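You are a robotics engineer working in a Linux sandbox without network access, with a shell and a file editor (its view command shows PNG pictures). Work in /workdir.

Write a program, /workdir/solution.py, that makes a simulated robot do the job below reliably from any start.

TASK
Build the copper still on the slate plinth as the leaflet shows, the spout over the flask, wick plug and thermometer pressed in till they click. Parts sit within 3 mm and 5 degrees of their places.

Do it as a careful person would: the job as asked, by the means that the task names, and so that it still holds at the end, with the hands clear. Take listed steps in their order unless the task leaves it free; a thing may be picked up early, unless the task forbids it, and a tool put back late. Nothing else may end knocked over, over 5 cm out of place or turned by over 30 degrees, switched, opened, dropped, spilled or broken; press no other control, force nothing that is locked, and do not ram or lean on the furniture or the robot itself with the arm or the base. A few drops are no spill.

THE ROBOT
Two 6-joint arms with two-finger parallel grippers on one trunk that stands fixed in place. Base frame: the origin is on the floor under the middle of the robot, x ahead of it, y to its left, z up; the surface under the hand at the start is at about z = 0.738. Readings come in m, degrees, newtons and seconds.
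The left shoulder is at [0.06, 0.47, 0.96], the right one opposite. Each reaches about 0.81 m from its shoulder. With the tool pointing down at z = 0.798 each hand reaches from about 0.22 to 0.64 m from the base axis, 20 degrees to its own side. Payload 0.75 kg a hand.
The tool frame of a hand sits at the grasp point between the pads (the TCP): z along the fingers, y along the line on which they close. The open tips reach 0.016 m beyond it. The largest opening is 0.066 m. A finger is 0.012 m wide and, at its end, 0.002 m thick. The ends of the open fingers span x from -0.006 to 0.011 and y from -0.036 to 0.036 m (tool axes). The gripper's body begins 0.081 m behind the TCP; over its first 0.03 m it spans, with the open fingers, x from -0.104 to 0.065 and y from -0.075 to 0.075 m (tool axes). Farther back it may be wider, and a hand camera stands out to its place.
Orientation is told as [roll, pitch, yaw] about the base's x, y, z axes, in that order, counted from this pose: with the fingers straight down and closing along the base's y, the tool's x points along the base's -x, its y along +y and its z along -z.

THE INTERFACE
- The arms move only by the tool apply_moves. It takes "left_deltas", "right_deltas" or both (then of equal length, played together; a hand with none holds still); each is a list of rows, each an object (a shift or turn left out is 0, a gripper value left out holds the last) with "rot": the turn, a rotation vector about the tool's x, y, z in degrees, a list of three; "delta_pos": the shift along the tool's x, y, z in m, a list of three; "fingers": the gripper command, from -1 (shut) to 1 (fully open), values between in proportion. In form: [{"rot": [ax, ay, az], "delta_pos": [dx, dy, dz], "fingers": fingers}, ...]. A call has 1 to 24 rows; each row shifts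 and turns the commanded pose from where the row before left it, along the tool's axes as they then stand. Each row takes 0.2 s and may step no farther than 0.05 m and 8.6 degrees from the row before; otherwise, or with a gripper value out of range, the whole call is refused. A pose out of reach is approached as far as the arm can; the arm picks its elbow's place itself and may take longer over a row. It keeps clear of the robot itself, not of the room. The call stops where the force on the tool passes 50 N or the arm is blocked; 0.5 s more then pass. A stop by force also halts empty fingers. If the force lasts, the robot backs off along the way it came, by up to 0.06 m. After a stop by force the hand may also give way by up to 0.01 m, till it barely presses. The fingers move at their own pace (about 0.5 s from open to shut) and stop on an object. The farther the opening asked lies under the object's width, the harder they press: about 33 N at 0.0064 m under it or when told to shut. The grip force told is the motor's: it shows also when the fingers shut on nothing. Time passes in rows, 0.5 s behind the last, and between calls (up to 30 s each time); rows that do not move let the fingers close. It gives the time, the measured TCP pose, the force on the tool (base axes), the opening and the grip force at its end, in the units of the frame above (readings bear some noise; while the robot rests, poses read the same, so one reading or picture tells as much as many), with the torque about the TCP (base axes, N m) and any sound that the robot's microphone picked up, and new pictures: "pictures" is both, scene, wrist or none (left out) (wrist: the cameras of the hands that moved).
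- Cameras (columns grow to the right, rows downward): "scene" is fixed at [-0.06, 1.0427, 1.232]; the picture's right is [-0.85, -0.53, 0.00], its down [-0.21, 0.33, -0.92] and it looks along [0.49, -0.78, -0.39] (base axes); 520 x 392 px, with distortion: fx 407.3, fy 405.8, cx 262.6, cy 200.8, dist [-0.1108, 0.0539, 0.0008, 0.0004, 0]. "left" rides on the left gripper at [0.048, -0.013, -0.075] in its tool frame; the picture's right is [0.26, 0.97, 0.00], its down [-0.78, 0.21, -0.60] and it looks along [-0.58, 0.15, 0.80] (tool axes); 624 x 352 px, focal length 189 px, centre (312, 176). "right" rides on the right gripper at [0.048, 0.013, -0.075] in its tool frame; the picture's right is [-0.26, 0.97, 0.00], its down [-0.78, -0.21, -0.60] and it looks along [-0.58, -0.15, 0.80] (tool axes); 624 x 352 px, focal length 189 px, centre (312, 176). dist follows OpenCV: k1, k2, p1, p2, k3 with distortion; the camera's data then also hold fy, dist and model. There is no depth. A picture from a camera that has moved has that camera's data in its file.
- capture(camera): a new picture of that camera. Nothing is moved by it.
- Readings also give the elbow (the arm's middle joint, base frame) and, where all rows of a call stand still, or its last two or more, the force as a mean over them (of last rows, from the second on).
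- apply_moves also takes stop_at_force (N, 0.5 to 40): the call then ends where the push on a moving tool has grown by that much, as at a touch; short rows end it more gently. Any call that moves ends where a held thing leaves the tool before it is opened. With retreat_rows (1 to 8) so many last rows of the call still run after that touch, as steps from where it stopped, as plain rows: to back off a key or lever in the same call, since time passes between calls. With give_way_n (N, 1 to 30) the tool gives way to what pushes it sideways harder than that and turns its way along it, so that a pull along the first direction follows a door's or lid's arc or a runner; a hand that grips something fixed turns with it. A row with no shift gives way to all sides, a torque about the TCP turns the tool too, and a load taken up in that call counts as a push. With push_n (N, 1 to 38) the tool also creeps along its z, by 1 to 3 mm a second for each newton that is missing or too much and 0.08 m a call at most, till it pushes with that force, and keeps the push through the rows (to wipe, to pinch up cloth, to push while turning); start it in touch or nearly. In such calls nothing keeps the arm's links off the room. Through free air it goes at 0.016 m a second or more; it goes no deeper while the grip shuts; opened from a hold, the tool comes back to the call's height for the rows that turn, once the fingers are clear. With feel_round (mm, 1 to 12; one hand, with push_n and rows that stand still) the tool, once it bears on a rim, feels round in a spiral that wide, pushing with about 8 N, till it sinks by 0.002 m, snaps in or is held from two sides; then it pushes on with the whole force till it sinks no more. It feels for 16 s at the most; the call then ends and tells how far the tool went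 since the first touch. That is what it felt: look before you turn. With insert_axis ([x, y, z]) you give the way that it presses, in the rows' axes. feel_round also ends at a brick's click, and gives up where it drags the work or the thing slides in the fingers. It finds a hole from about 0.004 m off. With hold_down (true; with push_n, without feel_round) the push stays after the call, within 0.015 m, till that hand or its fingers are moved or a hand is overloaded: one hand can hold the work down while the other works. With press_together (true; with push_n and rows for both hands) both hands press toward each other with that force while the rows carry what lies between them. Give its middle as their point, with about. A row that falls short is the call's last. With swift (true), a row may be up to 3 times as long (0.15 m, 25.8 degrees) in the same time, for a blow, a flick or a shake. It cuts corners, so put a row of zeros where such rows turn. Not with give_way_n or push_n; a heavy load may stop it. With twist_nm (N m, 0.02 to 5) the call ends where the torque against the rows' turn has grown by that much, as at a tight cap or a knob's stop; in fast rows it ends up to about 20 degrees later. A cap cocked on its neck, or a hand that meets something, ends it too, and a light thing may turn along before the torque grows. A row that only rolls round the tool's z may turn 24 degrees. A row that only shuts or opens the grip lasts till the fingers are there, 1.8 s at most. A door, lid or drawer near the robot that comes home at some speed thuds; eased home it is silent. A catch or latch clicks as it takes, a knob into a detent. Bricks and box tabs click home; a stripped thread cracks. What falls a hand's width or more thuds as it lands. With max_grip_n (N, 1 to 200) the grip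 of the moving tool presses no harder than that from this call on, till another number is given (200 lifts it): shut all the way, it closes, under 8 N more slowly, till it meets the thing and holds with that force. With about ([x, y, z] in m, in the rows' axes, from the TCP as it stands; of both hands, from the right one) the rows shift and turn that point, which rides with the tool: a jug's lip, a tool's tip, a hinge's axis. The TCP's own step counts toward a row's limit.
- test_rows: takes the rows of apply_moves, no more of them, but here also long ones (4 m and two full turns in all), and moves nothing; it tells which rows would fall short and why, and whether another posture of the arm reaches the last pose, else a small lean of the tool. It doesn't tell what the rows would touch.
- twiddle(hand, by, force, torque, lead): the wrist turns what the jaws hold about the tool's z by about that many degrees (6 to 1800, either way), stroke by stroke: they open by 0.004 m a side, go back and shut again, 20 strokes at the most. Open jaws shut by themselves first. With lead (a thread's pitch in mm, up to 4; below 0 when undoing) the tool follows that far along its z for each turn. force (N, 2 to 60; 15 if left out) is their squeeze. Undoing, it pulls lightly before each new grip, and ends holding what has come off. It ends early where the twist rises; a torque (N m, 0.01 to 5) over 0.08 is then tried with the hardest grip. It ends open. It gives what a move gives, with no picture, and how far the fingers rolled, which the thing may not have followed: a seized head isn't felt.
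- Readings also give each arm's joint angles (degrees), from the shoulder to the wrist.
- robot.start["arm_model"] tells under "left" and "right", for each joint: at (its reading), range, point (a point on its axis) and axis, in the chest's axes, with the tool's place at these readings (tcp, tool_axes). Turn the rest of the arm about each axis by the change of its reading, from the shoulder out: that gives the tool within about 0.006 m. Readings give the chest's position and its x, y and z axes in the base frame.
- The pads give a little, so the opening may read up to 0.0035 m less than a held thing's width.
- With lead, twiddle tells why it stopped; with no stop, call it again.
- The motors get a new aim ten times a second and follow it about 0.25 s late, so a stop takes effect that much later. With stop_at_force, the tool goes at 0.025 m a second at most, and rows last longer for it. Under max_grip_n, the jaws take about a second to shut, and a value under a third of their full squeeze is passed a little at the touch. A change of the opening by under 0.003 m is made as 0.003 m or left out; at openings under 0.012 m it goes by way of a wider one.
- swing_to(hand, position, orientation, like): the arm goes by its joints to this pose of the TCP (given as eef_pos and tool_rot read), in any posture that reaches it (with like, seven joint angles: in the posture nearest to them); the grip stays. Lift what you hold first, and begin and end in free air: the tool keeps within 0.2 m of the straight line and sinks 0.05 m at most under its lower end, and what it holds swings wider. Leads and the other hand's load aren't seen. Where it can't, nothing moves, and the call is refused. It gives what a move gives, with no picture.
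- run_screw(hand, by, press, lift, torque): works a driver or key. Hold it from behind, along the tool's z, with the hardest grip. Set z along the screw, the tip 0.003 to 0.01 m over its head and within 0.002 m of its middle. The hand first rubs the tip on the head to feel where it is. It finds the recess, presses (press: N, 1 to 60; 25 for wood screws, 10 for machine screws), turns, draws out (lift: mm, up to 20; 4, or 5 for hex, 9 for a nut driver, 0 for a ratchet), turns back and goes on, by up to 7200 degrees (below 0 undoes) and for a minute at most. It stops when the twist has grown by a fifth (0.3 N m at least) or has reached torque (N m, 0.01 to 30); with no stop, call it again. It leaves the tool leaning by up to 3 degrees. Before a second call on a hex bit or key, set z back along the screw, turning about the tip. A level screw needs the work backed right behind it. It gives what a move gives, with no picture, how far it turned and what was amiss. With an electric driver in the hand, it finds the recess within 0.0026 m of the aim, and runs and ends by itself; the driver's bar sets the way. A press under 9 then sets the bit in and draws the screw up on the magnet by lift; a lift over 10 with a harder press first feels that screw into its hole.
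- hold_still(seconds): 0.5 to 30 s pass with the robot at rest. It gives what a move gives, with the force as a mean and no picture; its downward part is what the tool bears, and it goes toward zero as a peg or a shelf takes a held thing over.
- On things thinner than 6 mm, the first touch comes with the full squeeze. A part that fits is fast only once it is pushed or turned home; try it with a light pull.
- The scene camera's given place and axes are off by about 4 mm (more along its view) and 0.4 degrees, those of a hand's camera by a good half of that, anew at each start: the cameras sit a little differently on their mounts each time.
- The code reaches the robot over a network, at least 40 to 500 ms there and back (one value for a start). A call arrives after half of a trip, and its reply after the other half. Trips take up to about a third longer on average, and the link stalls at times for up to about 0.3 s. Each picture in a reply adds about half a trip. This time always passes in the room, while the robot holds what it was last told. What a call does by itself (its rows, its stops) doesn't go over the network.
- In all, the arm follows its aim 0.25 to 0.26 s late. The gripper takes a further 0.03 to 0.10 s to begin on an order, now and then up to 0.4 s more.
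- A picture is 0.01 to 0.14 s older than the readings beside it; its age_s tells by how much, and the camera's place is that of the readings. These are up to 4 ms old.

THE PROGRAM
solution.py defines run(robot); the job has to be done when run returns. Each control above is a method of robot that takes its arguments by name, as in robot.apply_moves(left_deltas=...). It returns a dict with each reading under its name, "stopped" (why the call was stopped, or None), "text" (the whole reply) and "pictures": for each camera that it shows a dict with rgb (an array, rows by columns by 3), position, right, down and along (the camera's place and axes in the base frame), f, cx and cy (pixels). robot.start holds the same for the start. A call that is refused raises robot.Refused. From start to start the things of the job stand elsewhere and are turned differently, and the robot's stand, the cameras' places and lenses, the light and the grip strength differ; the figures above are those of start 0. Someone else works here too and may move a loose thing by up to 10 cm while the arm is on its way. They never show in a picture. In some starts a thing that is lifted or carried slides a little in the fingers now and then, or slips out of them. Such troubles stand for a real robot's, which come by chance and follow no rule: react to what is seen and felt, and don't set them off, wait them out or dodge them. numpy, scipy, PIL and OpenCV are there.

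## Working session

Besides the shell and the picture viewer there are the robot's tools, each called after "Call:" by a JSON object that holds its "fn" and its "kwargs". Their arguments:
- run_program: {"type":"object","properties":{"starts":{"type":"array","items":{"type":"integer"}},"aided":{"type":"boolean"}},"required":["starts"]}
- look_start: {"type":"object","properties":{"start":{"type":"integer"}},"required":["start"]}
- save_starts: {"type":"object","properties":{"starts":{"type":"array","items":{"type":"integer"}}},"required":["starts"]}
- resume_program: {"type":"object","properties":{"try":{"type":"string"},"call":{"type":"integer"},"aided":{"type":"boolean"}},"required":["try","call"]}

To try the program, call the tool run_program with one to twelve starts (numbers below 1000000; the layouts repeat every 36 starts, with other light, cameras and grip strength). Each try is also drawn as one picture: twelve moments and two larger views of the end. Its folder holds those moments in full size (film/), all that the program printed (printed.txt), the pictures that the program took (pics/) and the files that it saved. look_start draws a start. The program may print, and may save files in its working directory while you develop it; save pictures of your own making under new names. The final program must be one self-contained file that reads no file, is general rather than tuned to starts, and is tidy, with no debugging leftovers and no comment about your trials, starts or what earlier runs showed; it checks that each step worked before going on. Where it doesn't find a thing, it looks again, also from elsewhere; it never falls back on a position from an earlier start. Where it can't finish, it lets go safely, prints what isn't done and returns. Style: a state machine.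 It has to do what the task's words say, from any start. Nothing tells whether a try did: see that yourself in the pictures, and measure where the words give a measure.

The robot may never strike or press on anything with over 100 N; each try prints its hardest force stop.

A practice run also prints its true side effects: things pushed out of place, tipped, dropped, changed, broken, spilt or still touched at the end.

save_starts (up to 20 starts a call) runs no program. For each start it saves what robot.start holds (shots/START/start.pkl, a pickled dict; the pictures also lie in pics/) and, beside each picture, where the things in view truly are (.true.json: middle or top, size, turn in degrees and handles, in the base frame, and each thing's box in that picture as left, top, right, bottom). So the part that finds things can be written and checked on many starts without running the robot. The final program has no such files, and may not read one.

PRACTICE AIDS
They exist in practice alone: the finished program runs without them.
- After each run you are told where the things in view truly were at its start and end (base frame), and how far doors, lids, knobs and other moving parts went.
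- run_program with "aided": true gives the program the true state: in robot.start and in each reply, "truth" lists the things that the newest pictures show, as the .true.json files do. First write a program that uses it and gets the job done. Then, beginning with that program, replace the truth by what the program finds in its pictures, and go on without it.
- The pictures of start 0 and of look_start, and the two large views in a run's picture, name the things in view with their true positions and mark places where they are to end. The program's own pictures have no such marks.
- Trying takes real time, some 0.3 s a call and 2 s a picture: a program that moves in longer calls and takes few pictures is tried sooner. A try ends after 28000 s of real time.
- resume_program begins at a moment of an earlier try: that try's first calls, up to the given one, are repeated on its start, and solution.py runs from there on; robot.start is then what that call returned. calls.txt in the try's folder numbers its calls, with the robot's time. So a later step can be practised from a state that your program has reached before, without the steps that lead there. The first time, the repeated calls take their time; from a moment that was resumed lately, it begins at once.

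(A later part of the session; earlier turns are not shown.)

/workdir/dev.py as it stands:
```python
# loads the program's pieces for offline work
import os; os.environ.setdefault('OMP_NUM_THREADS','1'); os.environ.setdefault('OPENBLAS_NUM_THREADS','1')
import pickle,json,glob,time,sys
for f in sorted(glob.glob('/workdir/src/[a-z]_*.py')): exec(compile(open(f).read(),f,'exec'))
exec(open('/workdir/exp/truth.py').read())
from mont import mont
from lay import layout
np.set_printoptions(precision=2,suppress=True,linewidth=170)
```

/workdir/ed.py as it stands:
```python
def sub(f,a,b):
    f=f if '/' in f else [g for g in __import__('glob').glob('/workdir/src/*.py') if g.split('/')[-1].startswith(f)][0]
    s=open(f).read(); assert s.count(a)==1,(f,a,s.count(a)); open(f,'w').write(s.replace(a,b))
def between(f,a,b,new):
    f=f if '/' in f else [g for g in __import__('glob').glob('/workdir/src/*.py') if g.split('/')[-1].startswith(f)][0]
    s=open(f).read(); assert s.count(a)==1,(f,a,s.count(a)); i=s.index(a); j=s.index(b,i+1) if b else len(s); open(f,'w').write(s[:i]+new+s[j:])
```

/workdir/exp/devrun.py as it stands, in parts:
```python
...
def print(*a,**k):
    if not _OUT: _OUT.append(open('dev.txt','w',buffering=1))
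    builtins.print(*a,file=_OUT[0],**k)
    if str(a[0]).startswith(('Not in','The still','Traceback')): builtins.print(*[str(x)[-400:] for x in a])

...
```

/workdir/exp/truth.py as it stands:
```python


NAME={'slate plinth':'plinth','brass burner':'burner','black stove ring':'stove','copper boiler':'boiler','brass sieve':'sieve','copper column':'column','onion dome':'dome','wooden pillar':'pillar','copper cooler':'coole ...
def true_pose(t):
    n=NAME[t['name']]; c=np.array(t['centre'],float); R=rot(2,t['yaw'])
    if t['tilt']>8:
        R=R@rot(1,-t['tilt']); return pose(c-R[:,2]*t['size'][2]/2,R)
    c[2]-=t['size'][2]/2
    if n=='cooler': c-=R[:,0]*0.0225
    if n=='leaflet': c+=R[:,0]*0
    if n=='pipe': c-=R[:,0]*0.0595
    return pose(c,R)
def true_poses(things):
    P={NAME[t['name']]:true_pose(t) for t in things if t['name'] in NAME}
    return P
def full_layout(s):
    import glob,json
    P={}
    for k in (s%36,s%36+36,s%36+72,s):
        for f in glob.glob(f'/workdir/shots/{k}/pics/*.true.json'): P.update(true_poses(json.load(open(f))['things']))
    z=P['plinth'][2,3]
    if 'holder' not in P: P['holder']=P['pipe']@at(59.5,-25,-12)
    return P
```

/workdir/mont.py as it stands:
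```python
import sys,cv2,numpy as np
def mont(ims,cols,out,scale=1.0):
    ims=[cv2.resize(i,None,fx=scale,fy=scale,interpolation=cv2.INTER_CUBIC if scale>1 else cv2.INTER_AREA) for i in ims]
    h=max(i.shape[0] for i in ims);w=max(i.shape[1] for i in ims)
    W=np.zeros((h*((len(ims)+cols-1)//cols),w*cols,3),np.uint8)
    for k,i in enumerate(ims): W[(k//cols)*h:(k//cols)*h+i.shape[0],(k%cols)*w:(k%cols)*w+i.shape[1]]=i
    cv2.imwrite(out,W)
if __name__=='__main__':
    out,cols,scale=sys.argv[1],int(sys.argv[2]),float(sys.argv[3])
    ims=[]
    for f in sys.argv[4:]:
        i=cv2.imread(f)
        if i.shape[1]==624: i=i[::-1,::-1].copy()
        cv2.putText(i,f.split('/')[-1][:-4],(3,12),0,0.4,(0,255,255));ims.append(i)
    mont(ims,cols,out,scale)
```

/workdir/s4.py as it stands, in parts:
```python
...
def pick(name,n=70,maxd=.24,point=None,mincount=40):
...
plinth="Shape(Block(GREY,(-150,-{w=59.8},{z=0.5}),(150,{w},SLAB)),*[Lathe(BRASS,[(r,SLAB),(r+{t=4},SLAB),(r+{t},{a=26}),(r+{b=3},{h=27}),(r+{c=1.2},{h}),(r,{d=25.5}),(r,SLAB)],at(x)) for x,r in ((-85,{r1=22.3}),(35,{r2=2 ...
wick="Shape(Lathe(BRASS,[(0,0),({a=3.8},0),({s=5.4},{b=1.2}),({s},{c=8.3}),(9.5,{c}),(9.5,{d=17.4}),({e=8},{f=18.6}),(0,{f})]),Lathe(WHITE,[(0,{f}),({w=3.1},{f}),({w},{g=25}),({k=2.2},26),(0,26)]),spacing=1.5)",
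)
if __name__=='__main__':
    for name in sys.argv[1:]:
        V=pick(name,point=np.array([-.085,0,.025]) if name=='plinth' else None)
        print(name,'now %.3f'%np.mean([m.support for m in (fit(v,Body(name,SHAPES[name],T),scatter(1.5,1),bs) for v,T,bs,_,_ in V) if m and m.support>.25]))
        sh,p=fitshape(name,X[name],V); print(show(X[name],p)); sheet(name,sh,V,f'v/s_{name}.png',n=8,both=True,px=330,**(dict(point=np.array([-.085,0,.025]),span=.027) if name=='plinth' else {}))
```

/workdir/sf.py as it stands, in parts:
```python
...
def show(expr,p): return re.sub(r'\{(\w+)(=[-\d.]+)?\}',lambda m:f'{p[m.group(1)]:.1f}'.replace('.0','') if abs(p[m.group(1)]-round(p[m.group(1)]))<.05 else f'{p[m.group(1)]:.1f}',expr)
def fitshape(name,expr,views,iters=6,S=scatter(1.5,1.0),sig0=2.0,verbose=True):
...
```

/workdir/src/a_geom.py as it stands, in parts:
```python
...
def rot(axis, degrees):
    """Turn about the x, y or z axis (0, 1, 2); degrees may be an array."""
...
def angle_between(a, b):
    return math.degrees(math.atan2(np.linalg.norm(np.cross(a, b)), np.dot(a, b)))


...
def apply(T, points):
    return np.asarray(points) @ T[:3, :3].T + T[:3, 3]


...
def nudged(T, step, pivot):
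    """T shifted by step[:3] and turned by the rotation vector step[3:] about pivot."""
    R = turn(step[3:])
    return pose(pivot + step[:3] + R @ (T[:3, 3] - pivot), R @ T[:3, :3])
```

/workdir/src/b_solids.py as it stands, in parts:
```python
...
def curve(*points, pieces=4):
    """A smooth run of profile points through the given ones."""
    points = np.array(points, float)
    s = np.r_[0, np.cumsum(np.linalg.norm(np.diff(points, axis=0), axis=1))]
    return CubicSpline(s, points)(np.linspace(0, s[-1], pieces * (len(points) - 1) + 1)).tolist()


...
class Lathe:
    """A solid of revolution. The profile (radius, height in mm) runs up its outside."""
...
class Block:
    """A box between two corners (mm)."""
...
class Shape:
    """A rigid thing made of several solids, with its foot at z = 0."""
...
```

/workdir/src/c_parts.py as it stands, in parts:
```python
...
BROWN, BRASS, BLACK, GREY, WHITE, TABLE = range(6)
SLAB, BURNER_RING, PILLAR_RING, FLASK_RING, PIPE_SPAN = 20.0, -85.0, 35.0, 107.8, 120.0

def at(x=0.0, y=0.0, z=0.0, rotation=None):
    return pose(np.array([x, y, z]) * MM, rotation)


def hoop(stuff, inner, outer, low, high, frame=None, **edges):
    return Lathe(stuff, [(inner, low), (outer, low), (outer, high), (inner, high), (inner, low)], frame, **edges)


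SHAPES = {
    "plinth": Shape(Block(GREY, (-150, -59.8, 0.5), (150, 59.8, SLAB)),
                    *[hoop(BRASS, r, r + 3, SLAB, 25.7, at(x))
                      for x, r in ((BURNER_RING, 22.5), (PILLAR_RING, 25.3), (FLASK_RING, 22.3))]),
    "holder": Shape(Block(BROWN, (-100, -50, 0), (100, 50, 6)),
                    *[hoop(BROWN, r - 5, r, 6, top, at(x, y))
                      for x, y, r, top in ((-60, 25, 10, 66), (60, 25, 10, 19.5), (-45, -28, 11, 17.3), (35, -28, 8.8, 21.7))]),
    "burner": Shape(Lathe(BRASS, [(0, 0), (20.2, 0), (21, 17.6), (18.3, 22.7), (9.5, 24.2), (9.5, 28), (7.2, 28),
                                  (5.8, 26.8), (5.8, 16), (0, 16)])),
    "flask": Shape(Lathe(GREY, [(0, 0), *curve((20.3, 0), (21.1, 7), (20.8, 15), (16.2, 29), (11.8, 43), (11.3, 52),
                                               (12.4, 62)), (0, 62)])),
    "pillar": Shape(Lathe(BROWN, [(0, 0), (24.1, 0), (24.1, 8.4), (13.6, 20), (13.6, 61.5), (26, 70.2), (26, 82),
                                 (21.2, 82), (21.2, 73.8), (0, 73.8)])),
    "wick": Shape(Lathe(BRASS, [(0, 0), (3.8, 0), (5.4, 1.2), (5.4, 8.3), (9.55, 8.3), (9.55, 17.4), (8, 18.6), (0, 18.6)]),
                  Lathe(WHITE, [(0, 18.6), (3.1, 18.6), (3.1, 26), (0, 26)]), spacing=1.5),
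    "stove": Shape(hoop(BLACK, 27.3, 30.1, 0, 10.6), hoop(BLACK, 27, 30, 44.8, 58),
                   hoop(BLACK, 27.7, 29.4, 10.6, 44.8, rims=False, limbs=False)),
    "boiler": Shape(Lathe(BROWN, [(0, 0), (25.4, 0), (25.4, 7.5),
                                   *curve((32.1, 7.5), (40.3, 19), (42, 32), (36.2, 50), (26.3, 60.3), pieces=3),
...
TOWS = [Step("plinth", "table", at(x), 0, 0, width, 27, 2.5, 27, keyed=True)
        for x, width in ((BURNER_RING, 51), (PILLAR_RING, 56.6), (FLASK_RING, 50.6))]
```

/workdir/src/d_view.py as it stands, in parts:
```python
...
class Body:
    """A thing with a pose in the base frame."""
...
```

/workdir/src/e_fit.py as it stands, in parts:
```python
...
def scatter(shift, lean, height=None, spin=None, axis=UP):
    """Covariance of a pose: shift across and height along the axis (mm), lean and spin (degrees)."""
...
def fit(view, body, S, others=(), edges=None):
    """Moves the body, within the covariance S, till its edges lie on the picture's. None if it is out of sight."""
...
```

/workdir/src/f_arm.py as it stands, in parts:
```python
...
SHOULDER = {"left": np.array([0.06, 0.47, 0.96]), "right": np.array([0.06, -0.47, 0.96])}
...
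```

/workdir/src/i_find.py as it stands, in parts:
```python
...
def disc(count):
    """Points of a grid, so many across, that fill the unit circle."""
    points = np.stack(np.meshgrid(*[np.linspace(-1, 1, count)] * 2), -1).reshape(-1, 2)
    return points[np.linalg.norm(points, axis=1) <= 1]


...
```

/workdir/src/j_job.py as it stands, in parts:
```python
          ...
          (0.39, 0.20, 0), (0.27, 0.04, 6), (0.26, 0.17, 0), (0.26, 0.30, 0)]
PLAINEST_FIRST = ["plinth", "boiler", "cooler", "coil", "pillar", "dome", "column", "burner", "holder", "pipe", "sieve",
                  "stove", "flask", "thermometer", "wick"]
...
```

View /workdir/v/o.png

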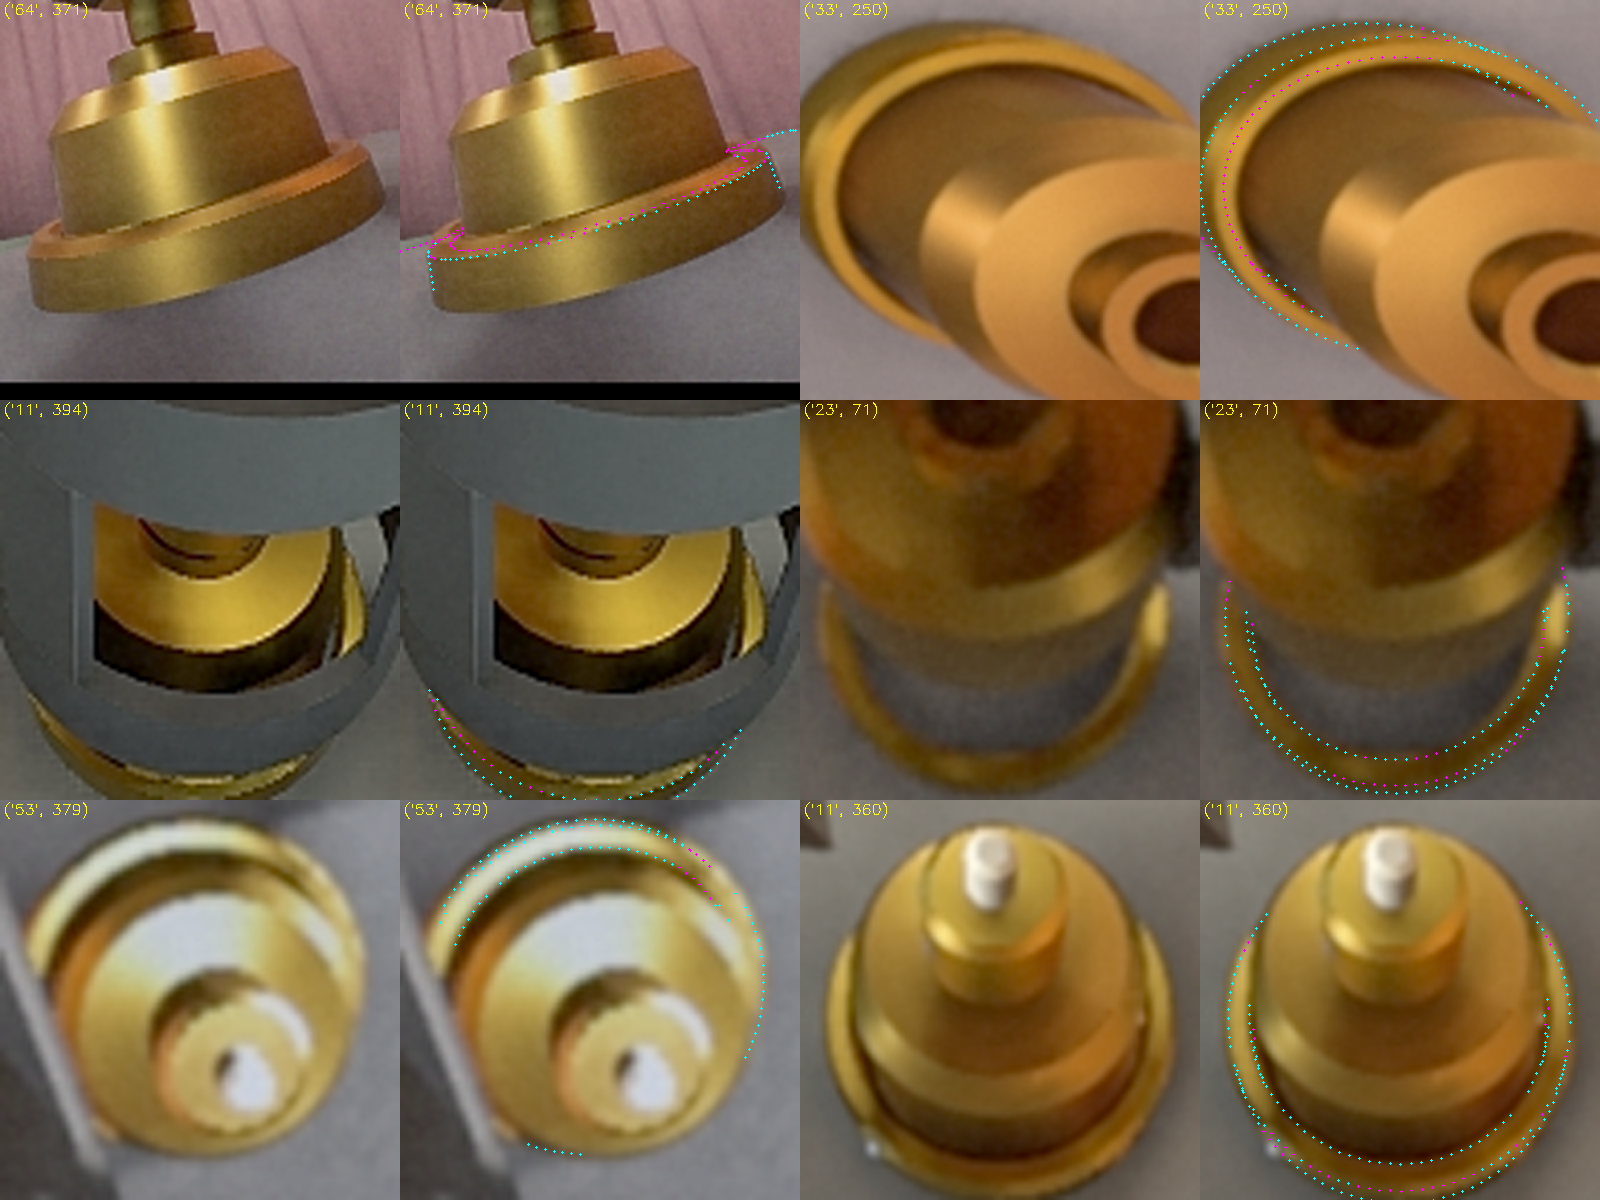

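```bash
cd /workdir && cat > z.py <<'E'
from s4 import *
V=pick('plinth',point=np.array([-.085,0,.025]),maxd=.2,n=35)+pick('plinth',point=np.array([.07,0,.025]),maxd=.22,n=45)
print('now %.3f'%np.mean([m.support for m in (fit(v,Body('plinth',SHAPES['plinth'],T),scatter(1.5,1),bs) for v,T,bs,_,_ in V) if m and m.support>.25]))
x=("Shape(Block(GREY,(-150,-{w=59.8},0.2),(150,{w},SLAB)),*[Lathe(BRASS,[(r,20.3),(r+{t=3.2},20.3),(r+{t},{a=25.3}),(r+{b=1.6},{h=27}),(r,{c=25.3}),(r,20.3)],at(x)) for x,r in (({x1=-85},{r1=22.6}),({x2=35},{r2=25.2}),({x=108},{r3=22.4}))])",
"Shape(Block(GREY,(-150,-{w=59.8},0.2),(150,{w},SLAB)),*[hoop(BRASS,r,r+{t=3.2},20.3,{h=25.5},at(x)) for x,r in (({x1=-85},{r1=22.6}),({x2=35},{r2=25.2}),({x=108},{r3=22.4}))])")[int(sys.argv[1])]
sh,p=fitshape('plinth',x,V); print(show(x,p))
E
python z.py 0 > o1.txt & python z.py 1 > o2.txt; wait; cat o1.txt o2.txt
```

```text
now 0.546
plinth 0 80 support 0.525
plinth 5 80 support 0.581
   w=59.54(0.02) t=3.21(0.03) a=25.49(0.02) b=0.57(0.03) h=25.95(0.03) c=25.30(2.00) x1=-85.78(0.05) r1=22.52(0.03) x2=34.85(0.05) r2=24.95(0.03) x=108.10(0.04) r3=21.96(0.03)
Shape(Block(GREY,(-150,-59.5,0.2),(150,59.5,SLAB)),*[Lathe(BRASS,[(r,20.3),(r+3.2,20.3),(r+3.2,25.5),(r+0.6,25.9),(r,25.3),(r,20.3)],at(x)) for x,r in ((-85.8,22.5),(34.9,24.9),(108.1,22))])
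now 0.548
plinth 0 80 support 0.557
plinth 5 80 support 0.583
   w=59.58(0.02) t=3.02(0.02) h=25.43(0.02) x1=-85.72(0.05) r1=22.76(0.02) x2=34.81(0.05) r2=24.97(0.02) x=108.03(0.04) r3=22.16(0.02)
Shape(Block(GREY,(-150,-59.6,0.2),(150,59.6,SLAB)),*[hoop(BRASS,r,r+3,20.3,25.4,at(x)) for x,r in ((-85.7,22.8),(34.8,25),(108,22.2))])
```

```bash
cd /workdir && cat > st.py <<'E'
import re,glob,sys,numpy as np
np.set_printoptions(precision=2,suppress=True)
D={}
for p in sys.argv[1:]:
  for f in glob.glob(f'runs/{p}*/dev.txt'):
    for l in open(f):
        if l.startswith('   true seat') and ' pl ' in l and ' est ' in l:
            v=[[float(x) for x in g.split()] for g in re.findall(r'\[([^\]]*)\]',l)]
            if np.abs(v[2]).max()<4: D.setdefault(l.split()[2],[]).append(np.r_[v[1],v[2],v[3]])
for k,v in D.items():
    v=np.array(v); print(k,len(v),'seat',v[:,:3].mean(0),'pl',v[:,3:6].mean(0),v[:,3:6].std(0),'max %.1f'%np.linalg.norm(v[:,3:5],axis=1).max(),'est-pl',(v[:,6:]-v[:,3:6]).mean(0),(v[:,6:]-v[:,3:6]).std(0))
E
python st.py 021 023
```

```text
burn 5 seat [-0.14 -0.26  0.1 ] pl [-0.14 -0.26  0.1 ] [0.64 0.26 0.49] max 1.2 est-pl [-0.12  0.06 -0.02] [0.76 0.52 0.51]
flas 5 seat [-0.24  0.36  0.1 ] pl [-0.24  0.36  0.1 ] [0.41 0.8  0.49] max 1.5 est-pl [ 0.34 -0.24 -0.06] [0.79 0.65 0.5 ]
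pill 5 seat [0.14 0.4  0.1 ] pl [0.14 0.4  0.1 ] [0.64 0.58 0.49] max 1.5 est-pl [-0.42 -0.3  -0.02] [0.44 0.44 0.51]
wick 3 seat [0. 0. 0.] pl [-0.33  0.27 -0.17] [0.56 1.08 0.47] max 1.8 est-pl [-0.27 -0.73  0.13] [0.66 1.53 0.82]
stov 3 seat [-0.07  0.03 -0.17] pl [-0.07  0.03 -0.17] [0.86 0.75 0.47] max 1.5 est-pl [ 0.   -0.33  0.17] [0.73 0.95 0.54]
boil 3 seat [ 0.   -0.07  0.  ] pl [-0.27  0.1  -0.17] [0.62 0.43 0.47] max 1.2 est-pl [-0.2  -0.53  0.1 ] [0.9  0.82 0.57]
siev 3 seat [-0.17 -0.1   0.17] pl [-0.07  0.03  0.  ] [0.86 0.75 0.  ] max 1.5 est-pl [-0.13 -0.13  0.  ] [1.1  1.06 0.51]
colu 3 seat [0.7  0.33 0.  ] pl [ 0.67  0.2  -0.17] [0.54 0.85 0.47] max 1.7 est-pl [-1.47  0.2   0.23] [1.09 0.62 0.68]
dome 3 seat [-0.5  -0.37  0.  ] pl [ 0.33 -0.73 -0.17] [0.87 0.81 0.47] max 1.7 est-pl [-0.63  0.23  1.  ] [0.5  0.92 0.71]
cool 3 seat [ 0.13 -0.33 -0.03] pl [-0.23 -0.3  -0.2 ] [0.24 0.24 0.  ] max 0.7 est-pl [-0.53 -0.07  0.53] [0.31 0.58 0.25]
coil 3 seat [0.47 0.27 0.67] pl [ 0.53 -0.07  0.47] [0.61 0.98 0.47] max 1.8 est-pl [-0.77 -0.13 -0.07] [0.49 0.26 0.63]
pipe 3 seat [ 0.03 -0.33 -0.33] pl [ 0.43 -0.27 -0.5 ] [0.74 0.42 0.  ] max 1.3 est-pl [-0.57  0.1   1.4 ] [0.66 1.69 0.14]
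ther 11 seat [ 0.43 -0.33  0.  ] pl [ 0.19 -0.41 -0.5 ] [0.64 0.23 0.  ] max 1.9 est-pl [-0.79 -0.02  1.  ] [0.36 0.65 0.58]
```

```bash
cd /workdir && cp -r src old/src_ctx9a && cat > e.py <<'E'
from ed import *
sub('c_','''Block(GREY, (-150, -59.8, 0.5), (150, 59.8, SLAB)),
                    *[hoop(BRASS, r, r + 3, SLAB, 25.7, at(x))
                      for x, r in ((BURNER_RING, 22.5), (PILLAR_RING, 25.3), (FLASK_RING, 22.3))]),''','''Block(GREY, (-150, -59.7, 0.2), (150, 59.7, SLAB)),
                    *[hoop(BRASS, r, r + 3.1, SLAB + 0.3, 25.5, at(x))
                      for x, r in ((BURNER_RING, 22.7), (PILLAR_RING, 25.0), (FLASK_RING, 22.2))]),''')
sub('c_','35.0, 107.8, 120.0','35.0, 108.0, 120.0')
between('c_','    "burner": Shape(','    "flask"','''    "burner": Shape(Lathe(BRASS, [(0, 0), (21, 0), (21, 18.3), (18.2, 22.8), (9.6, 24), (9.6, 28), (6.9, 28), (5.9, 26.6),
                                  (5.9, 16), (0, 16)])),
''')
sub('./s4.py','''spacing=1.5)",
)''','''spacing=1.5)",
flask="Shape(Lathe(GREY,[(0,0),*curve(({a=20.3},0),({b=21.1},7),({c=20.8},15),({d=16.2},29),({e=11.8},43),({f=11.3},52),({g=12.4},62)),(0,62)]))",
pillar="Shape(Lathe(BROWN,[(0,0),({a=24.1},0),({a},{b=8.4}),({c=13.6},{d=20}),({c},{e=61.5}),(26,{f=70.2}),(26,82),({g=21.2},82),({g},{h=73.8}),(0,{h})]))",
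stove="Shape(hoop(BLACK,{a=27.3},{b=30.1},0,{c=10.6}),hoop(BLACK,{d=27},30,{e=44.8},58),hoop(BLACK,27.7,29.4,{c},{e},rims=False,limbs=False))",
boiler="Shape(Lathe(BROWN,[(0,0),({a=25.4},0),({a},{b=7.5}),*curve(({c=32.1},{b}),({d=40.3},19),({e=42},32),({f=36.2},50),({g=26.3},{h=60.3}),pieces=3),({g},80),({i=24.5},80),({i},{j=59.7}),({k=19.2},{j}),({k},10),(0,10)]))",
sieve="Shape(Lathe(BRASS,[(0,0),(22.5,0),(22.5,{a=2.2}),({b=2.5},{a}),({b},{c=23.3}),({d=6},{c}),({d},{e=35}),(0,{e})]),spacing=2)",
column="Shape(Lathe(BROWN,[({a=20.4},0),({b=22.6},0),({b},{c=9.8}),({d=26},{c}),({d},50),({e=24},50),({e},{f=11}),({a},{f}),({a},0)]))",
dome="Shape(Lathe(BROWN,[(0,0),({a=22.8},0),({a},{b=9.9}),*curve(({c=26.5},{b}),({d=30},23.5),({e=25.3},36),({f=15.1},45),({g=9},{h=50.1}),pieces=3),({g},{j=64}),({i=5.7},{j}),({i},50),(0,50)]))",
coil="Shape(hoop(BROWN,{a=21.8},{b=26},0,{c=57}),Lathe(BRASS,[(0,{d=74}),({e=8.9},{d}),({e},94),({f=5.7},94),({f},80),(0,80)]))",
thermometer="Shape(Lathe(GREY,[(0,0),({a=2.9},0),({a},{b=15}),(16,{b}),(16,{c=25}),({d=15.1},{e=26.7}),(0,{e})]),Lathe(WHITE,[(0,26),(14,26),(14,{e}+.1),(0,{e}+.1)],rims=False,limbs=False),spacing=2)",
)''')
E
python e.py; (python s4.py flask pillar stove boiler > o1.txt 2>&1 &  python s4.py sieve column dome coil thermometer > o2.txt 2>&1; wait); cat o1.txt o2.txt | grep -v "^   "
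```

```text
flask now 0.563
flask 0 70 support 0.563
flask 5 70 support 0.577
Shape(Lathe(GREY,[(0,0),*curve((20.7,0),(21.4,7),(20.8,15),(16.1,29),(11.7,43),(10.8,52),(12.3,62)),(0,62)]))
pillar now 0.519
pillar 0 69 support 0.519
pillar 5 69 support 0.533
Shape(Lathe(BROWN,[(0,0),(24.2,0),(24.2,9.1),(13.9,19.5),(13.9,62.9),(26,70.1),(26,82),(20.7,82),(20.7,74.3),(0,74.3)]))
stove now 0.495
stove 0 70 support 0.495
stove 5 70 support 0.531
Shape(hoop(BLACK,27,30.2,0,11.6),hoop(BLACK,27.4,30,44,58),hoop(BLACK,27.7,29.4,11.6,44,rims=False,limbs=False))
boiler now 0.597
boiler 0 70 support 0.592
boiler 5 70 support 0.614
Shape(Lathe(BROWN,[(0,0),(25.5,0),(25.5,7.9),*curve((33.6,7.9),(40.5,19),(42.1,32),(36,50),(26.1,60.1),pieces=3),(26.1,80),(24.3,80),(24.3,59.4),(19.2,59.4),(19.2,10),(0,10)]))
sieve now 0.546
sieve 0 70 support 0.545
sieve 5 70 support 0.579
Shape(Lathe(BRASS,[(0,0),(22.5,0),(22.5,1.8),(2.7,1.8),(2.7,21.9),(6.3,21.9),(6.3,32.8),(0,32.8)]),spacing=2)
column now 0.582
column 0 70 support 0.582
column 5 70 support 0.578
Shape(Lathe(BROWN,[(20.7,0),(22.9,0),(22.9,9.6),(26.1,9.6),(26.1,50),(24.2,50),(24.2,10.8),(20.7,10.8),(20.7,0)]))
dome now 0.595
dome 0 70 support 0.594
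dome 5 70 support 0.605
Shape(Lathe(BROWN,[(0,0),(22.9,0),(22.9,9.7),*curve((26.1,9.7),(30.1,23.5),(25.5,36),(15.3,45),(9,50.4),pieces=3),(9,64.4),(5.6,64.4),(5.6,50),(0,50)]))
coil now 0.476
coil 0 70 support 0.477
coil 5 70 support 0.487
Shape(hoop(BROWN,21.7,26.1,0,55.3),Lathe(BRASS,[(0,73.8),(8.9,73.8),(8.9,94),(5.9,94),(5.9,80),(0,80)]))
thermometer now 0.604
thermometer 0 70 support 0.607
thermometer 5 70 support 0.517
Shape(Lathe(GREY,[(0,0),(2.9,0),(2.9,14.9),(16,14.9),(16,24.8),(15,26.7),(0,26.7)]),Lathe(WHITE,[(0,26),(14,26),(14,26.7+.1),(0,26.7+.1)],rims=False,limbs=False),spacing=2)
```

```bash
cd /workdir && python - <<'E'
import cv2,numpy as np
ims=[cv2.imread(f'v/s_{n}.png') for n in ('sieve','stove','coil')]
cv2.imwrite('v/o.png',np.vstack([ims[0][:330],ims[0][660:990],ims[1][:330],ims[2][:330]]))
E
```

```text
(no output)
```

View /workdir/v/o.png

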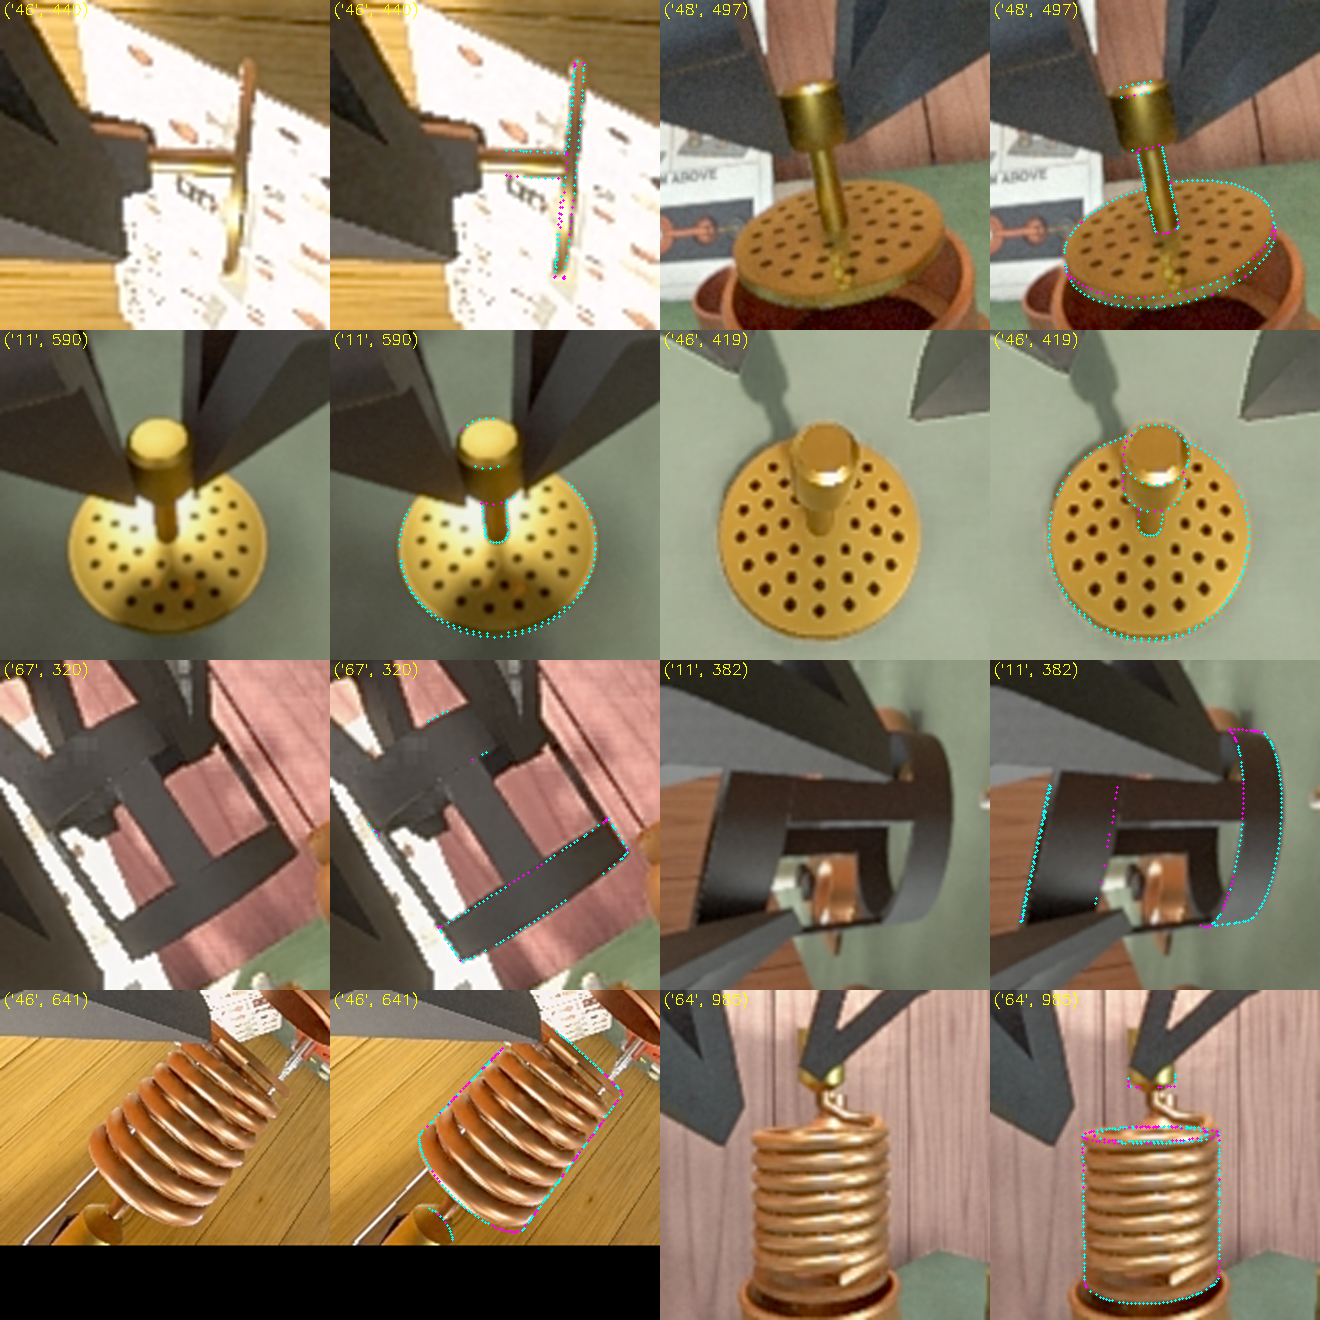

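```bash
cd /workdir && cat > e.py <<'E'
from ed import *
sub('c_','''(20.3, 0), (21.1, 7), (20.8, 15), (16.2, 29), (11.8, 43), (11.3, 52),
                                               (12.4, 62))''','''(20.6, 0), (21.3, 7), (20.8, 15), (16.1, 29), (11.7, 43), (10.9, 52),
                                               (12.3, 62))''')
sub('c_','''(24.1, 0), (24.1, 8.4), (13.6, 20), (13.6, 61.5), (26, 70.2), (26, 82),
                                 (21.2, 82), (21.2, 73.8), (0, 73.8)]''','''(24.1, 0), (24.1, 9), (13.9, 19.6), (13.9, 62.8), (26, 70.1), (26, 82),
                                  (20.8, 82), (20.8, 74.2), (0, 74.2)]''')
sub('c_','''hoop(BLACK, 27.3, 30.1, 0, 10.6), hoop(BLACK, 27, 30, 44.8, 58),
                   hoop(BLACK, 27.7, 29.4, 10.6, 44.8,''','''hoop(BLACK, 27.1, 30.1, 0, 11.6), hoop(BLACK, 27.2, 30, 44, 58),
                   hoop(BLACK, 27.7, 29.4, 11.6, 44,''')
between('c_','    "boiler": Shape(','    "column"','''    "boiler": Shape(Lathe(BROWN, [(0, 0), (25.5, 0), (25.5, 7.9),
                                  *curve((33.4, 7.9), (40.5, 19), (42, 32), (36, 50), (26.1, 60.1), pieces=3),
                                  (26.1, 80), (24.3, 80), (24.3, 59.6), (19.2, 59.6), (19.2, 10), (0, 10)])),
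    "sieve": Shape(Lathe(BRASS, [(0, 0), (22.5, 0), (22.5, 2), (2.6, 2), (2.6, 22.4), (6.1, 22.4), (6.1, 33.2), (4.7, 34.8),
                                 (0, 34.8)]), spacing=2),
''')
E
python e.py; cat t12.py | head -50; cat lay.py | head -40
```

```text
from dev import *
class R:
    def __init__(s,k): s.start=pickle.load(open(f'shots/{k}/start.pkl','rb'))
class FakeGround:
    def __init__(s,k,W):
        s.L=layout(k); t=s.L.get('leaflet')
        if t is None:
            c=s.L.get('knurled spindle',dict(centre=[.38,.55,0]))['centre']; t=dict(centre=[c[0]+.315,c[1]-.16,0],yaw=-90)
        s.T=inv(pose([*t['centre'][:2],W.floor],rot(2,t['yaw']+90)))
        s.ymin=min(b.middle[1] for b in W.bodies())-.04; s.ymax=max(b.middle[1] for b in W.bodies())+.05; s.xmax=max(apply(b.T,b.shape.points)[:,0].max() for b in W.bodies())
        s.xmin=min(apply(b.T,b.shape.points)[:,0].min() for b in W.bodies())
    def distance(s,p):
        l=apply(s.T,p); return np.maximum(box_distance(l,np.array([-.085,-.21,0]),np.array([.1,.21,.28])),(l[:,2]-.03-1.8*(l[:,0]+.085))/2.06)
    def room_at(s,p): return np.min([s.distance(p),p[:,1]-s.ymin,s.ymax-p[:,1],p[:,0]-min(s.xmin,.21),max(s.xmax,.66)-p[:,0]],axis=0)
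def mk(s):
    W=World(R(s)); P=full_layout(s); W.table.local[2,3]=P['plinth'][2,3]
    for n,T in P.items(): W.put(W.things[n],T,scatter(1,1))
    W.ground=FakeGround(s,W)
    return W
def tell(leg):
    p=180-math.degrees(math.atan2(leg.grip[:3,:3][2,0]*-1,leg.grip[2,2]))
    return f'{leg.arm.hand[0].upper()}{"s" if leg.step.play<10 else ""}{wrap(p):.0f}({leg.cost:.0f})'
def rings(W): return (cdist(apply(W.things['plinth'].T,[t.seat[:3,3] for t in TOWS])[:,:2],[a.shoulder[:2] for a in W.arms]).min(1)*100).round().astype(int)
if __name__=='__main__':
  for s in map(int,sys.argv[1:]):
    W=mk(s); out=[]; t0=time.time(); pl=W.things['plinth']
    leg=plan_tow(W,pl.T)
    if leg: a=rings(W); h=heading(pl.T[:3,0]); W.put(pl,W.table.T@leg.goal,scatter(1,1)); out.append(f'TOW{a}{rings(W)}{wrap(heading(pl.T[:3,0])-h):.0f}@{leg.step.seat[0,3]*1e3:.0f}'+tell(leg))
    for st in STEPS:
        th=W.things[st.name]; o=''; big=0
        for other in in_the_way(W,st):
            try: leg=plan(W,other,True); W.put(W.things[other.name],leg.onto.T@leg.goal,scatter(1,1)); out.append(f'[{st.name[:4]}:ASIDE {other.name[:4]} {tell(leg)}]')
            except Trouble: out.append(f'[{st.name[:4]}:no aside {other.name[:4]}]')
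        for k in range(3):
            try: leg=plan(W,st)
            except Trouble: o+='FAIL'; break
            o+=tell(leg); big=max(big,leg.cost+5*(leg.step.play<10))
            if leg.final: break
            W.put(th,leg.onto.T@leg.goal,scatter(1,1)); o+='H'*(leg.onto.name=='holder')
        W.put(th,seat_pose(W,st),scatter(1,1)); th.built=True
        if big>9 or 'FAIL' in o or (st.name=='pipe' and k): out.append(f'{st.name[:4]}:{o}')
    print(s,' '.join(out),f'{time.time()-t0:.0f}s',flush=True)
import json,glob,numpy as np
def layout(s):
    T={}
    for f in glob.glob(f'/workdir/shots/{s}/pics/*.true.json'):
        for t in json.load(open(f))['things']: T[t['name']]=t
    return T
```

```bash
cd /workdir && cat > z.py <<'E'
from dev import *
rings=np.array([t.seat[:3,3] for t in TOWS]); SH=[s[:2] for s in SHOULDER.values()]
def reach(T): return cdist(apply(T,rings)[:,:2],SH).min(1)
def hard(T): return np.sum((np.maximum(reach(T)-[.62,.63,.64],0)/.02)**2)
def towed(T,ring,shift,c=.088):
    for _ in range(6):
        pin=apply(T,ring); r=(pin-T[:3,3])[:2]; u=shift/6
        T=nudged(T,np.r_[u,0,0,0,(r[0]*u[1]-r[1]*u[0])/(c*c+r@r)],pin)
    return T
def ok(T,h): return np.linalg.norm((T-h)[:2,3])<.044 and angle_between(T[:3,0],h[:3,0])<26
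for s in range(36):
    h=full_layout(s)['plinth']
    if hard(h)<8: continue
    goals=[nudged(h,np.r_[shift,0,0,0,math.radians(spin)],h[:3,3]) for shift in 0.043*rot(2,np.arange(0,360,12))[:,0,:2] for spin in np.linspace(-25,25,11)]
    o=[(reach(h)*100).round(1),(reach(min(goals,key=hard))*100).round(1),'|']
    T=h
    for k in range(3):
        c=[(hard(G),i,G) for i,r in enumerate(rings) for sh in .08*disc(17) for G in [towed(T,r,sh)] if ok(G,h)]
        b=min(c,key=lambda x:x[0])
        if b[0]>hard(T)-2: break
        T=b[2]; o+=[b[1],(reach(T)*100).round(1)]
    print(s,*o,flush=True)
E
grep -n "def disc" -A5 src/*.py; python z.py
```

```text
src/i_find.py:11:def disc(count):
src/i_find.py-12-    """Points of a grid, so many across, that fill the unit circle."""
src/i_find.py-13-    points = np.stack(np.meshgrid(*[np.linspace(-1, 1, count)] * 2), -1).reshape(-1, 2)
src/i_find.py-14-    return points[np.linalg.norm(points, axis=1) <= 1]
src/i_find.py-15-
src/i_find.py-16-
2 [60.9 72.2 79.2] [58.8 67.2 72.8] | 2 [58.7 67.8 73.8] 0 [58.6 67.1 72.8]
3 [59.8 70.9 77.8] [57.9 65.9 71.3] | 2 [57.4 66.1 71.9]
6 [61.5 71.9 78.4] [60.1 66.7 71.4] | 2 [59.3 66.9 72.1]
15 [70.5 61.9 57.2] [63.3 59.  56.2] | 0 [63.8 59.  57.1]
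17 [72.4 61.9 55.9] [65.8 58.8 55.4] | 0 [66.4 58.8 54.9]
19 [57.6 69.6 76.9] [54.5 65.  71.6] | 2 [54.4 65.6 72.6]
20 [58.8 68.7 75.1] [57.5 63.5 67.9] | 2 [56.8 63.7 68.7]
21 [77.6 65.8 58.7] [72.  62.1 56.6] | 0 [72.9 61.6 54.8] 2 [72.3 62.7 57.3]
24 [55.2 64.1 70. ] [56.4 60.2 63.6] | 2 [53.7 59.5 63.8]
28 [69.7 64.2 61.8] [62.  61.4 62.3] | 0 [62.4 61.7 62.4]
32 [73.5 63.1 57.2] [66.5 62.  54.8] | 0 [67.2 62.8 55.7]
```

```bash
cd /workdir && python - <<'E'
import pickle,numpy as np
for run,a,b in (('023_start53',1150,1155),('023_start57',284,297)):
    L=pickle.load(open(f'runs/{run}/log.pkl','rb'))
    for n,name,k,r in L:
        if a<=n<=b and name!='capture': print(n,name,len(k.get('right_deltas',[])),r['right_joint angles'],r['right_ft_force'],[l for l in r['text'].split('\n') if 'reach' in l])
print([list(r) for n,name,k,r in L if name=='capture'][0]); print([r['text'] for n,name,k,r in L if name=='capture'][0][:300])
E
cat src/a_geom.py | sed -n 1,96p
```

```text
1150 apply_moves 1 [28.3, 46.6, 0.0, 36.5, 12.7, 45.4, -15.4] [4.0, 2.0, 28.7] []
1151 apply_moves 6 [28.4, 46.7, 0.0, 36.1, 12.4, 45.9, -15.3] [-2.4, -1.5, -0.5] []
1152 apply_moves 1 [28.4, 46.6, 0.0, 35.4, 12.4, 46.4, -15.3] [-2.7, -1.1, -0.8] []
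1153 apply_moves 13 [28.4, 54.9, 0.0, 13.4, 10.2, 60.2, -11.8] [-1.8, -0.9, 1.1] ['right hand out of reach, approached as far as the arm can: row 12 (row 12: the arm is stretched; short by 0.004 m and 0.0 degrees)']
1154 swing_to 0 [28.4, 55.6, 0.0, 13.8, 10.2, 60.4, -11.8] [-2.4, -1.3, -0.2] []
1155 apply_moves 1 [28.4, 55.6, 0.0, 13.8, 10.2, 60.4, -11.8] [-2.8, -1.2, 0.1] []
284 apply_moves 1 [26.5, 66.4, 0.0, 37.7, 22.1, 36.3, -32.6] [-1.5, -1.7, 2.8] []
285 apply_moves 1 [26.4, 66.4, 0.0, 37.8, 22.6, 36.1, -32.8] [-5.5, -2.2, 4.8] []
286 apply_moves 1 [26.4, 66.5, 0.0, 37.9, 22.9, 35.9, -33.1] [-0.1, 0.3, 2.9] []
287 apply_moves 1 [26.5, 66.4, 0.0, 38.4, 22.6, 35.2, -32.9] [4.2, 2.1, 8.5] []
288 apply_moves 1 [26.5, 66.5, 0.0, 38.1, 22.4, 35.8, -32.8] [0.4, 0.0, 11.9] []
289 apply_moves 1 [26.4, 66.9, 0.0, 37.6, 22.5, 36.1, -32.8] [4.2, 2.7, 13.1] []
290 apply_moves 1 [26.4, 67.0, 0.0, 37.6, 23.0, 36.1, -33.2] [-2.1, -1.4, 17.1] []
291 apply_moves 1 [26.3, 67.0, 0.0, 37.6, 23.3, 36.1, -33.6] [-3.9, -1.5, 19.8] []
292 apply_moves 1 [26.3, 66.9, 0.0, 37.9, 23.5, 35.7, -33.8] [2.5, -0.7, 24.6] []
293 apply_moves 1 [26.4, 66.8, 0.0, 38.0, 23.4, 35.6, -33.7] [2.1, 0.4, 26.6] []
294 apply_moves 1 [26.3, 66.7, 0.0, 38.5, 23.6, 35.2, -34.0] [11.2, 4.5, 28.6] []
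295 apply_moves 1 [26.4, 66.7, 0.0, 38.4, 23.2, 35.2, -33.6] [1.3, 0.3, 32.1] ['right hand out of reach, approached as far as the arm can: row 1 (row 1: joint 2 at its end (1 is at the shoulder); short by 0.007 m and 1.0 degrees)']
296 swing_to 0 [26.4, 66.9, 0.0, 38.1, 23.2, 35.3, -33.3] [-0.3, 0.2, 7.7] []
297 apply_moves 0 [26.4, 66.9, 0.0, 38.1, 23.2, 35.3, -33.3] [1.0, -0.4, 6.3] []
['stopped', 'text', 'taken', 'truth']
taken
import math
from contextlib import contextmanager, suppress
from dataclasses import dataclass, replace
from functools import lru_cache
from itertools import islice

import cv2
import numpy as np
from scipy.interpolate import CubicSpline
from scipy.ndimage import distance_transform_edt
from scipy.optimize import least_squares
from scipy.sparse.csgraph import dijkstra
from scipy.spatial import cKDTree
from scipy.spatial.distance import cdist
from scipy.spatial.transform import Rotation

MM = 1e-3
UP = np.array([0.0, 0.0, 1.0])


# ---------------------------------------------------------------- poses (4 x 4 matrices)

def unit(v):
    v = np.asarray(v, float)
    return v / np.maximum(np.linalg.norm(v, axis=-1, keepdims=True), 1e-12)


def wrap(degrees):
    return (degrees + 180.0) % 360.0 - 180.0


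def ramp(x, low, high):
    return np.clip((x - low) / (high - low), 0, 1)


def pose(position=(0, 0, 0), rotation=None):
    T = np.eye(4)
    T[:3, 3] = position
    if rotation is not None:
        T[:3, :3] = rotation
    return T


def rot(axis, degrees):
    """Turn about the x, y or z axis (0, 1, 2); degrees may be an array."""
    a = np.radians(degrees)
    i, j = (axis + 1) % 3, (axis + 2) % 3
    R = np.zeros(np.shape(a) + (3, 3))
    R[..., axis, axis] = 1.0
    R[..., i, i] = R[..., j, j] = np.cos(a)
    R[..., j, i] = np.sin(a)
    R[..., i, j] = -np.sin(a)
    return R


def turn(rotvec):
    return cv2.Rodrigues(np.asarray(rotvec, float))[0]


def rotvec(R):
    return Rotation.from_matrix(R[:3, :3]).as_rotvec()


def turn_between(a, b):
    """The least turn that takes direction a to direction b."""
    axis = np.cross(a, b)
    angle = math.atan2(np.linalg.norm(axis), np.dot(a, b))
    if np.linalg.norm(axis) < 1e-9:
        axis = np.cross(a, [0.6, 0.8, 0.0])
    return turn(unit(axis) * angle)


def angle_between(a, b):
    return math.degrees(math.atan2(np.linalg.norm(np.cross(a, b)), np.dot(a, b)))


def heading(v):
    return math.degrees(math.atan2(v[1], v[0]))


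def inv(T):
    return pose(-T[:3, :3].T @ T[:3, 3], T[:3, :3].T)


def apply(T, points):
    return np.asarray(points) @ T[:3, :3].T + T[:3, 3]


def shifted(T, offset):
    return pose(T[:3, 3] + offset, T[:3, :3])


def nudged(T, step, pivot):
    """T shifted by step[:3] and turned by the rotation vector step[3:] about pivot."""
    R = turn(step[3:])
    return pose(pivot + step[:3] + R @ (T[:3, 3] - pivot), R @ T[:3, :3])
```

```bash
cd /workdir && awk '/^approach boiler call 515/,/^recover/' runs/023_start64/dev.txt | cut -c1-200;  awk '/^align pipe call 10[345]/,/^carry pipe call 109/' runs/023_start64/dev.txt | cut -c1-230 | head -50
```

```text
approach boiler call 515 t=726 real=737 right onto=stove risk=0 cost=2.8 q=[51. 61. 42.  0. 41. -0.]
   travel l 1 -> [  2. -46. 126.  -2.  70.   3.] off [ 2.2 -1.1  1.5 -2.1  0.3  3.2]
   travel r 2 -> [52. 58. 41. -0. 46. -0.] off [ 0.9 -0.2  0.8 -0.5 -0.5  0.1]
   look 520 r 0.1s boil(0.71,392,3) | err vs plin [1.2 2.2 1. ] tilt 0.2/[0]
grasp boiler call 520 t=740 real=743
   look 522 r 0.1s boil(0.26,386,22) | err vs plin [1.2 2.2 0.9] tilt 0.2/[0]
TROUBLE 522 grasp the boiler is not where it was
recover boiler call 522 t=742 real=745
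align pipe call 1045 t=1521 real=1419
   travel l 1 -> [-67.  57.  46.  72.  29.  32.] off [-1.9  1.1 -2.   0.6  0.2  1. ]
   look 1049 l 0.1s pipe(0.43,103,1) | err vs dome [-1.3 -0.4 -0.2] tilt 0.0/[1]
   settle 0x [-0.3  0.3 -0.1] [-0.2 -0.1  0. ]
   look 1051 r 0.1s pipe(0.52,215,3) | err vs dome [-1.3 -0.5 -0.5] tilt 0.4/[1]
   look 1052 l 0.1s pipe(0.44,109,1) | err vs dome [-1.1 -0.5 -0.4] tilt 0.3/[1]
insert pipe call 1052 t=1532 real=1430
   look 1055 r 0.1s pipe(0.54,227,3) | err vs dome [-1.2 -0.7 -1.6] tilt 0.3/[1]
   look 1056 l 0.1s pipe(0.47,107,1) | err vs dome [-1.1 -0.8 -1.4] tilt 0.1/[1]
   settle 2x [-0.4  0.2 -0.4] [-0.1  0.  -0.1]
   sink 1061 False 1.4,0.0,16.4(F-3.2) 0.1,-0.2,12.8(o-0.19 F-0.3) 1.1,-0.0,11.4(o0.09 F0.1) -0.2,-0.3,7.0(o-0.05 F-2.2)
lower pipe call 1061 t=1543 real=1438
   look 1062 r 0.1s pipe(0.56,222,1) | err vs dome [-0.8 -0.9 -1.3] tilt 0.7/[1]
   look 1063 l 0.1s pipe(0.45,100,1) | err vs dome [-0.7 -1.  -1.3] tilt 0.6/[1]
   settle 9x [ 0.5  0.1 -1.7] [ 0.1 -0.8  0.1]
   sink 1073 False -0.5,-0.1,3.0(F-3.8) -1.8,-0.5,-1.1(o-0.15 F-2.0)
release pipe call 1073 t=1557 real=1449
check pipe call 1076 t=1561 real=1451
   look 1077 r 0.1s hold(0.13,366,7) pipe(0.22,197,8) | err vs dome [-18.5   1.2   4.8] tilt 1.1/[6]
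   look 1078 l 0.1s hold(0.23,290,9) pipe(0.2,122,2) | err vs dome [-18.5   1.2   4.8] tilt 1.1/[6]
   stray pipe [17.9 -3.8 -5.1] 2
   look 1079 r 0.1s hold(0.13,353,4) pipe(0.64,199,1) | err vs dome [ 0.5 -2.5  0.1] tilt 2.0/[6]
   look 1080 l 0.1s hold(0.25,305,12) pipe(0.31,125,7) | err vs dome [ 2.2 -3.1  2.5] tilt 4.0/[6]
choose pipe call 1080 t=1561 real=1456
approach pipe call 1080 t=1561 real=1456 right onto=dome risk=0 cost=4.4 q=[ -3.  43.  79.  60.  41. -98.]
   travel l 1 -> [  2. -45. 126.  -1.  70.   0.] off [ 2.1 -0.1  1.  -1.3 -0.1  0.3]
   travel r 2 -> [ -3.  40.  77.  56.  44. -92.] off [-0.1  0.2 -0.7 -0.   0.3  0.2]
   look 1086 r 0.3s pipe(0.57,171,10) pipe(0.6,169,2) | err vs plin [ 3.3 -2.6  6.1] tilt 5.4/[6]
grasp pipe call 1086 t=1579 real=1464
   look 1088 r 0.2s pipe(0.66,204,3) hold(0.14,75,0) flas(0.23,55,2) dome(0.76,30,1) | err vs plin [ 3.6 -2.4  6.5] tilt 5.7/[6]
   settle 2x [ 0.7  0.4 -0.2] [ 0.2 -0.6 -0.1]
   settle 2x [-0.6  0.3 -0.7] [-0.1  0.3  0.4]
lift pipe call 1094 t=1589 real=1470
   look 1096 r 0.2s pipe(0.64,240,0) hold(0.08,91,1) | err vs plin [ 3.6 -2.9  7.3] tilt 5.8/[6]
carry pipe call 1096 t=1591 real=1472
```

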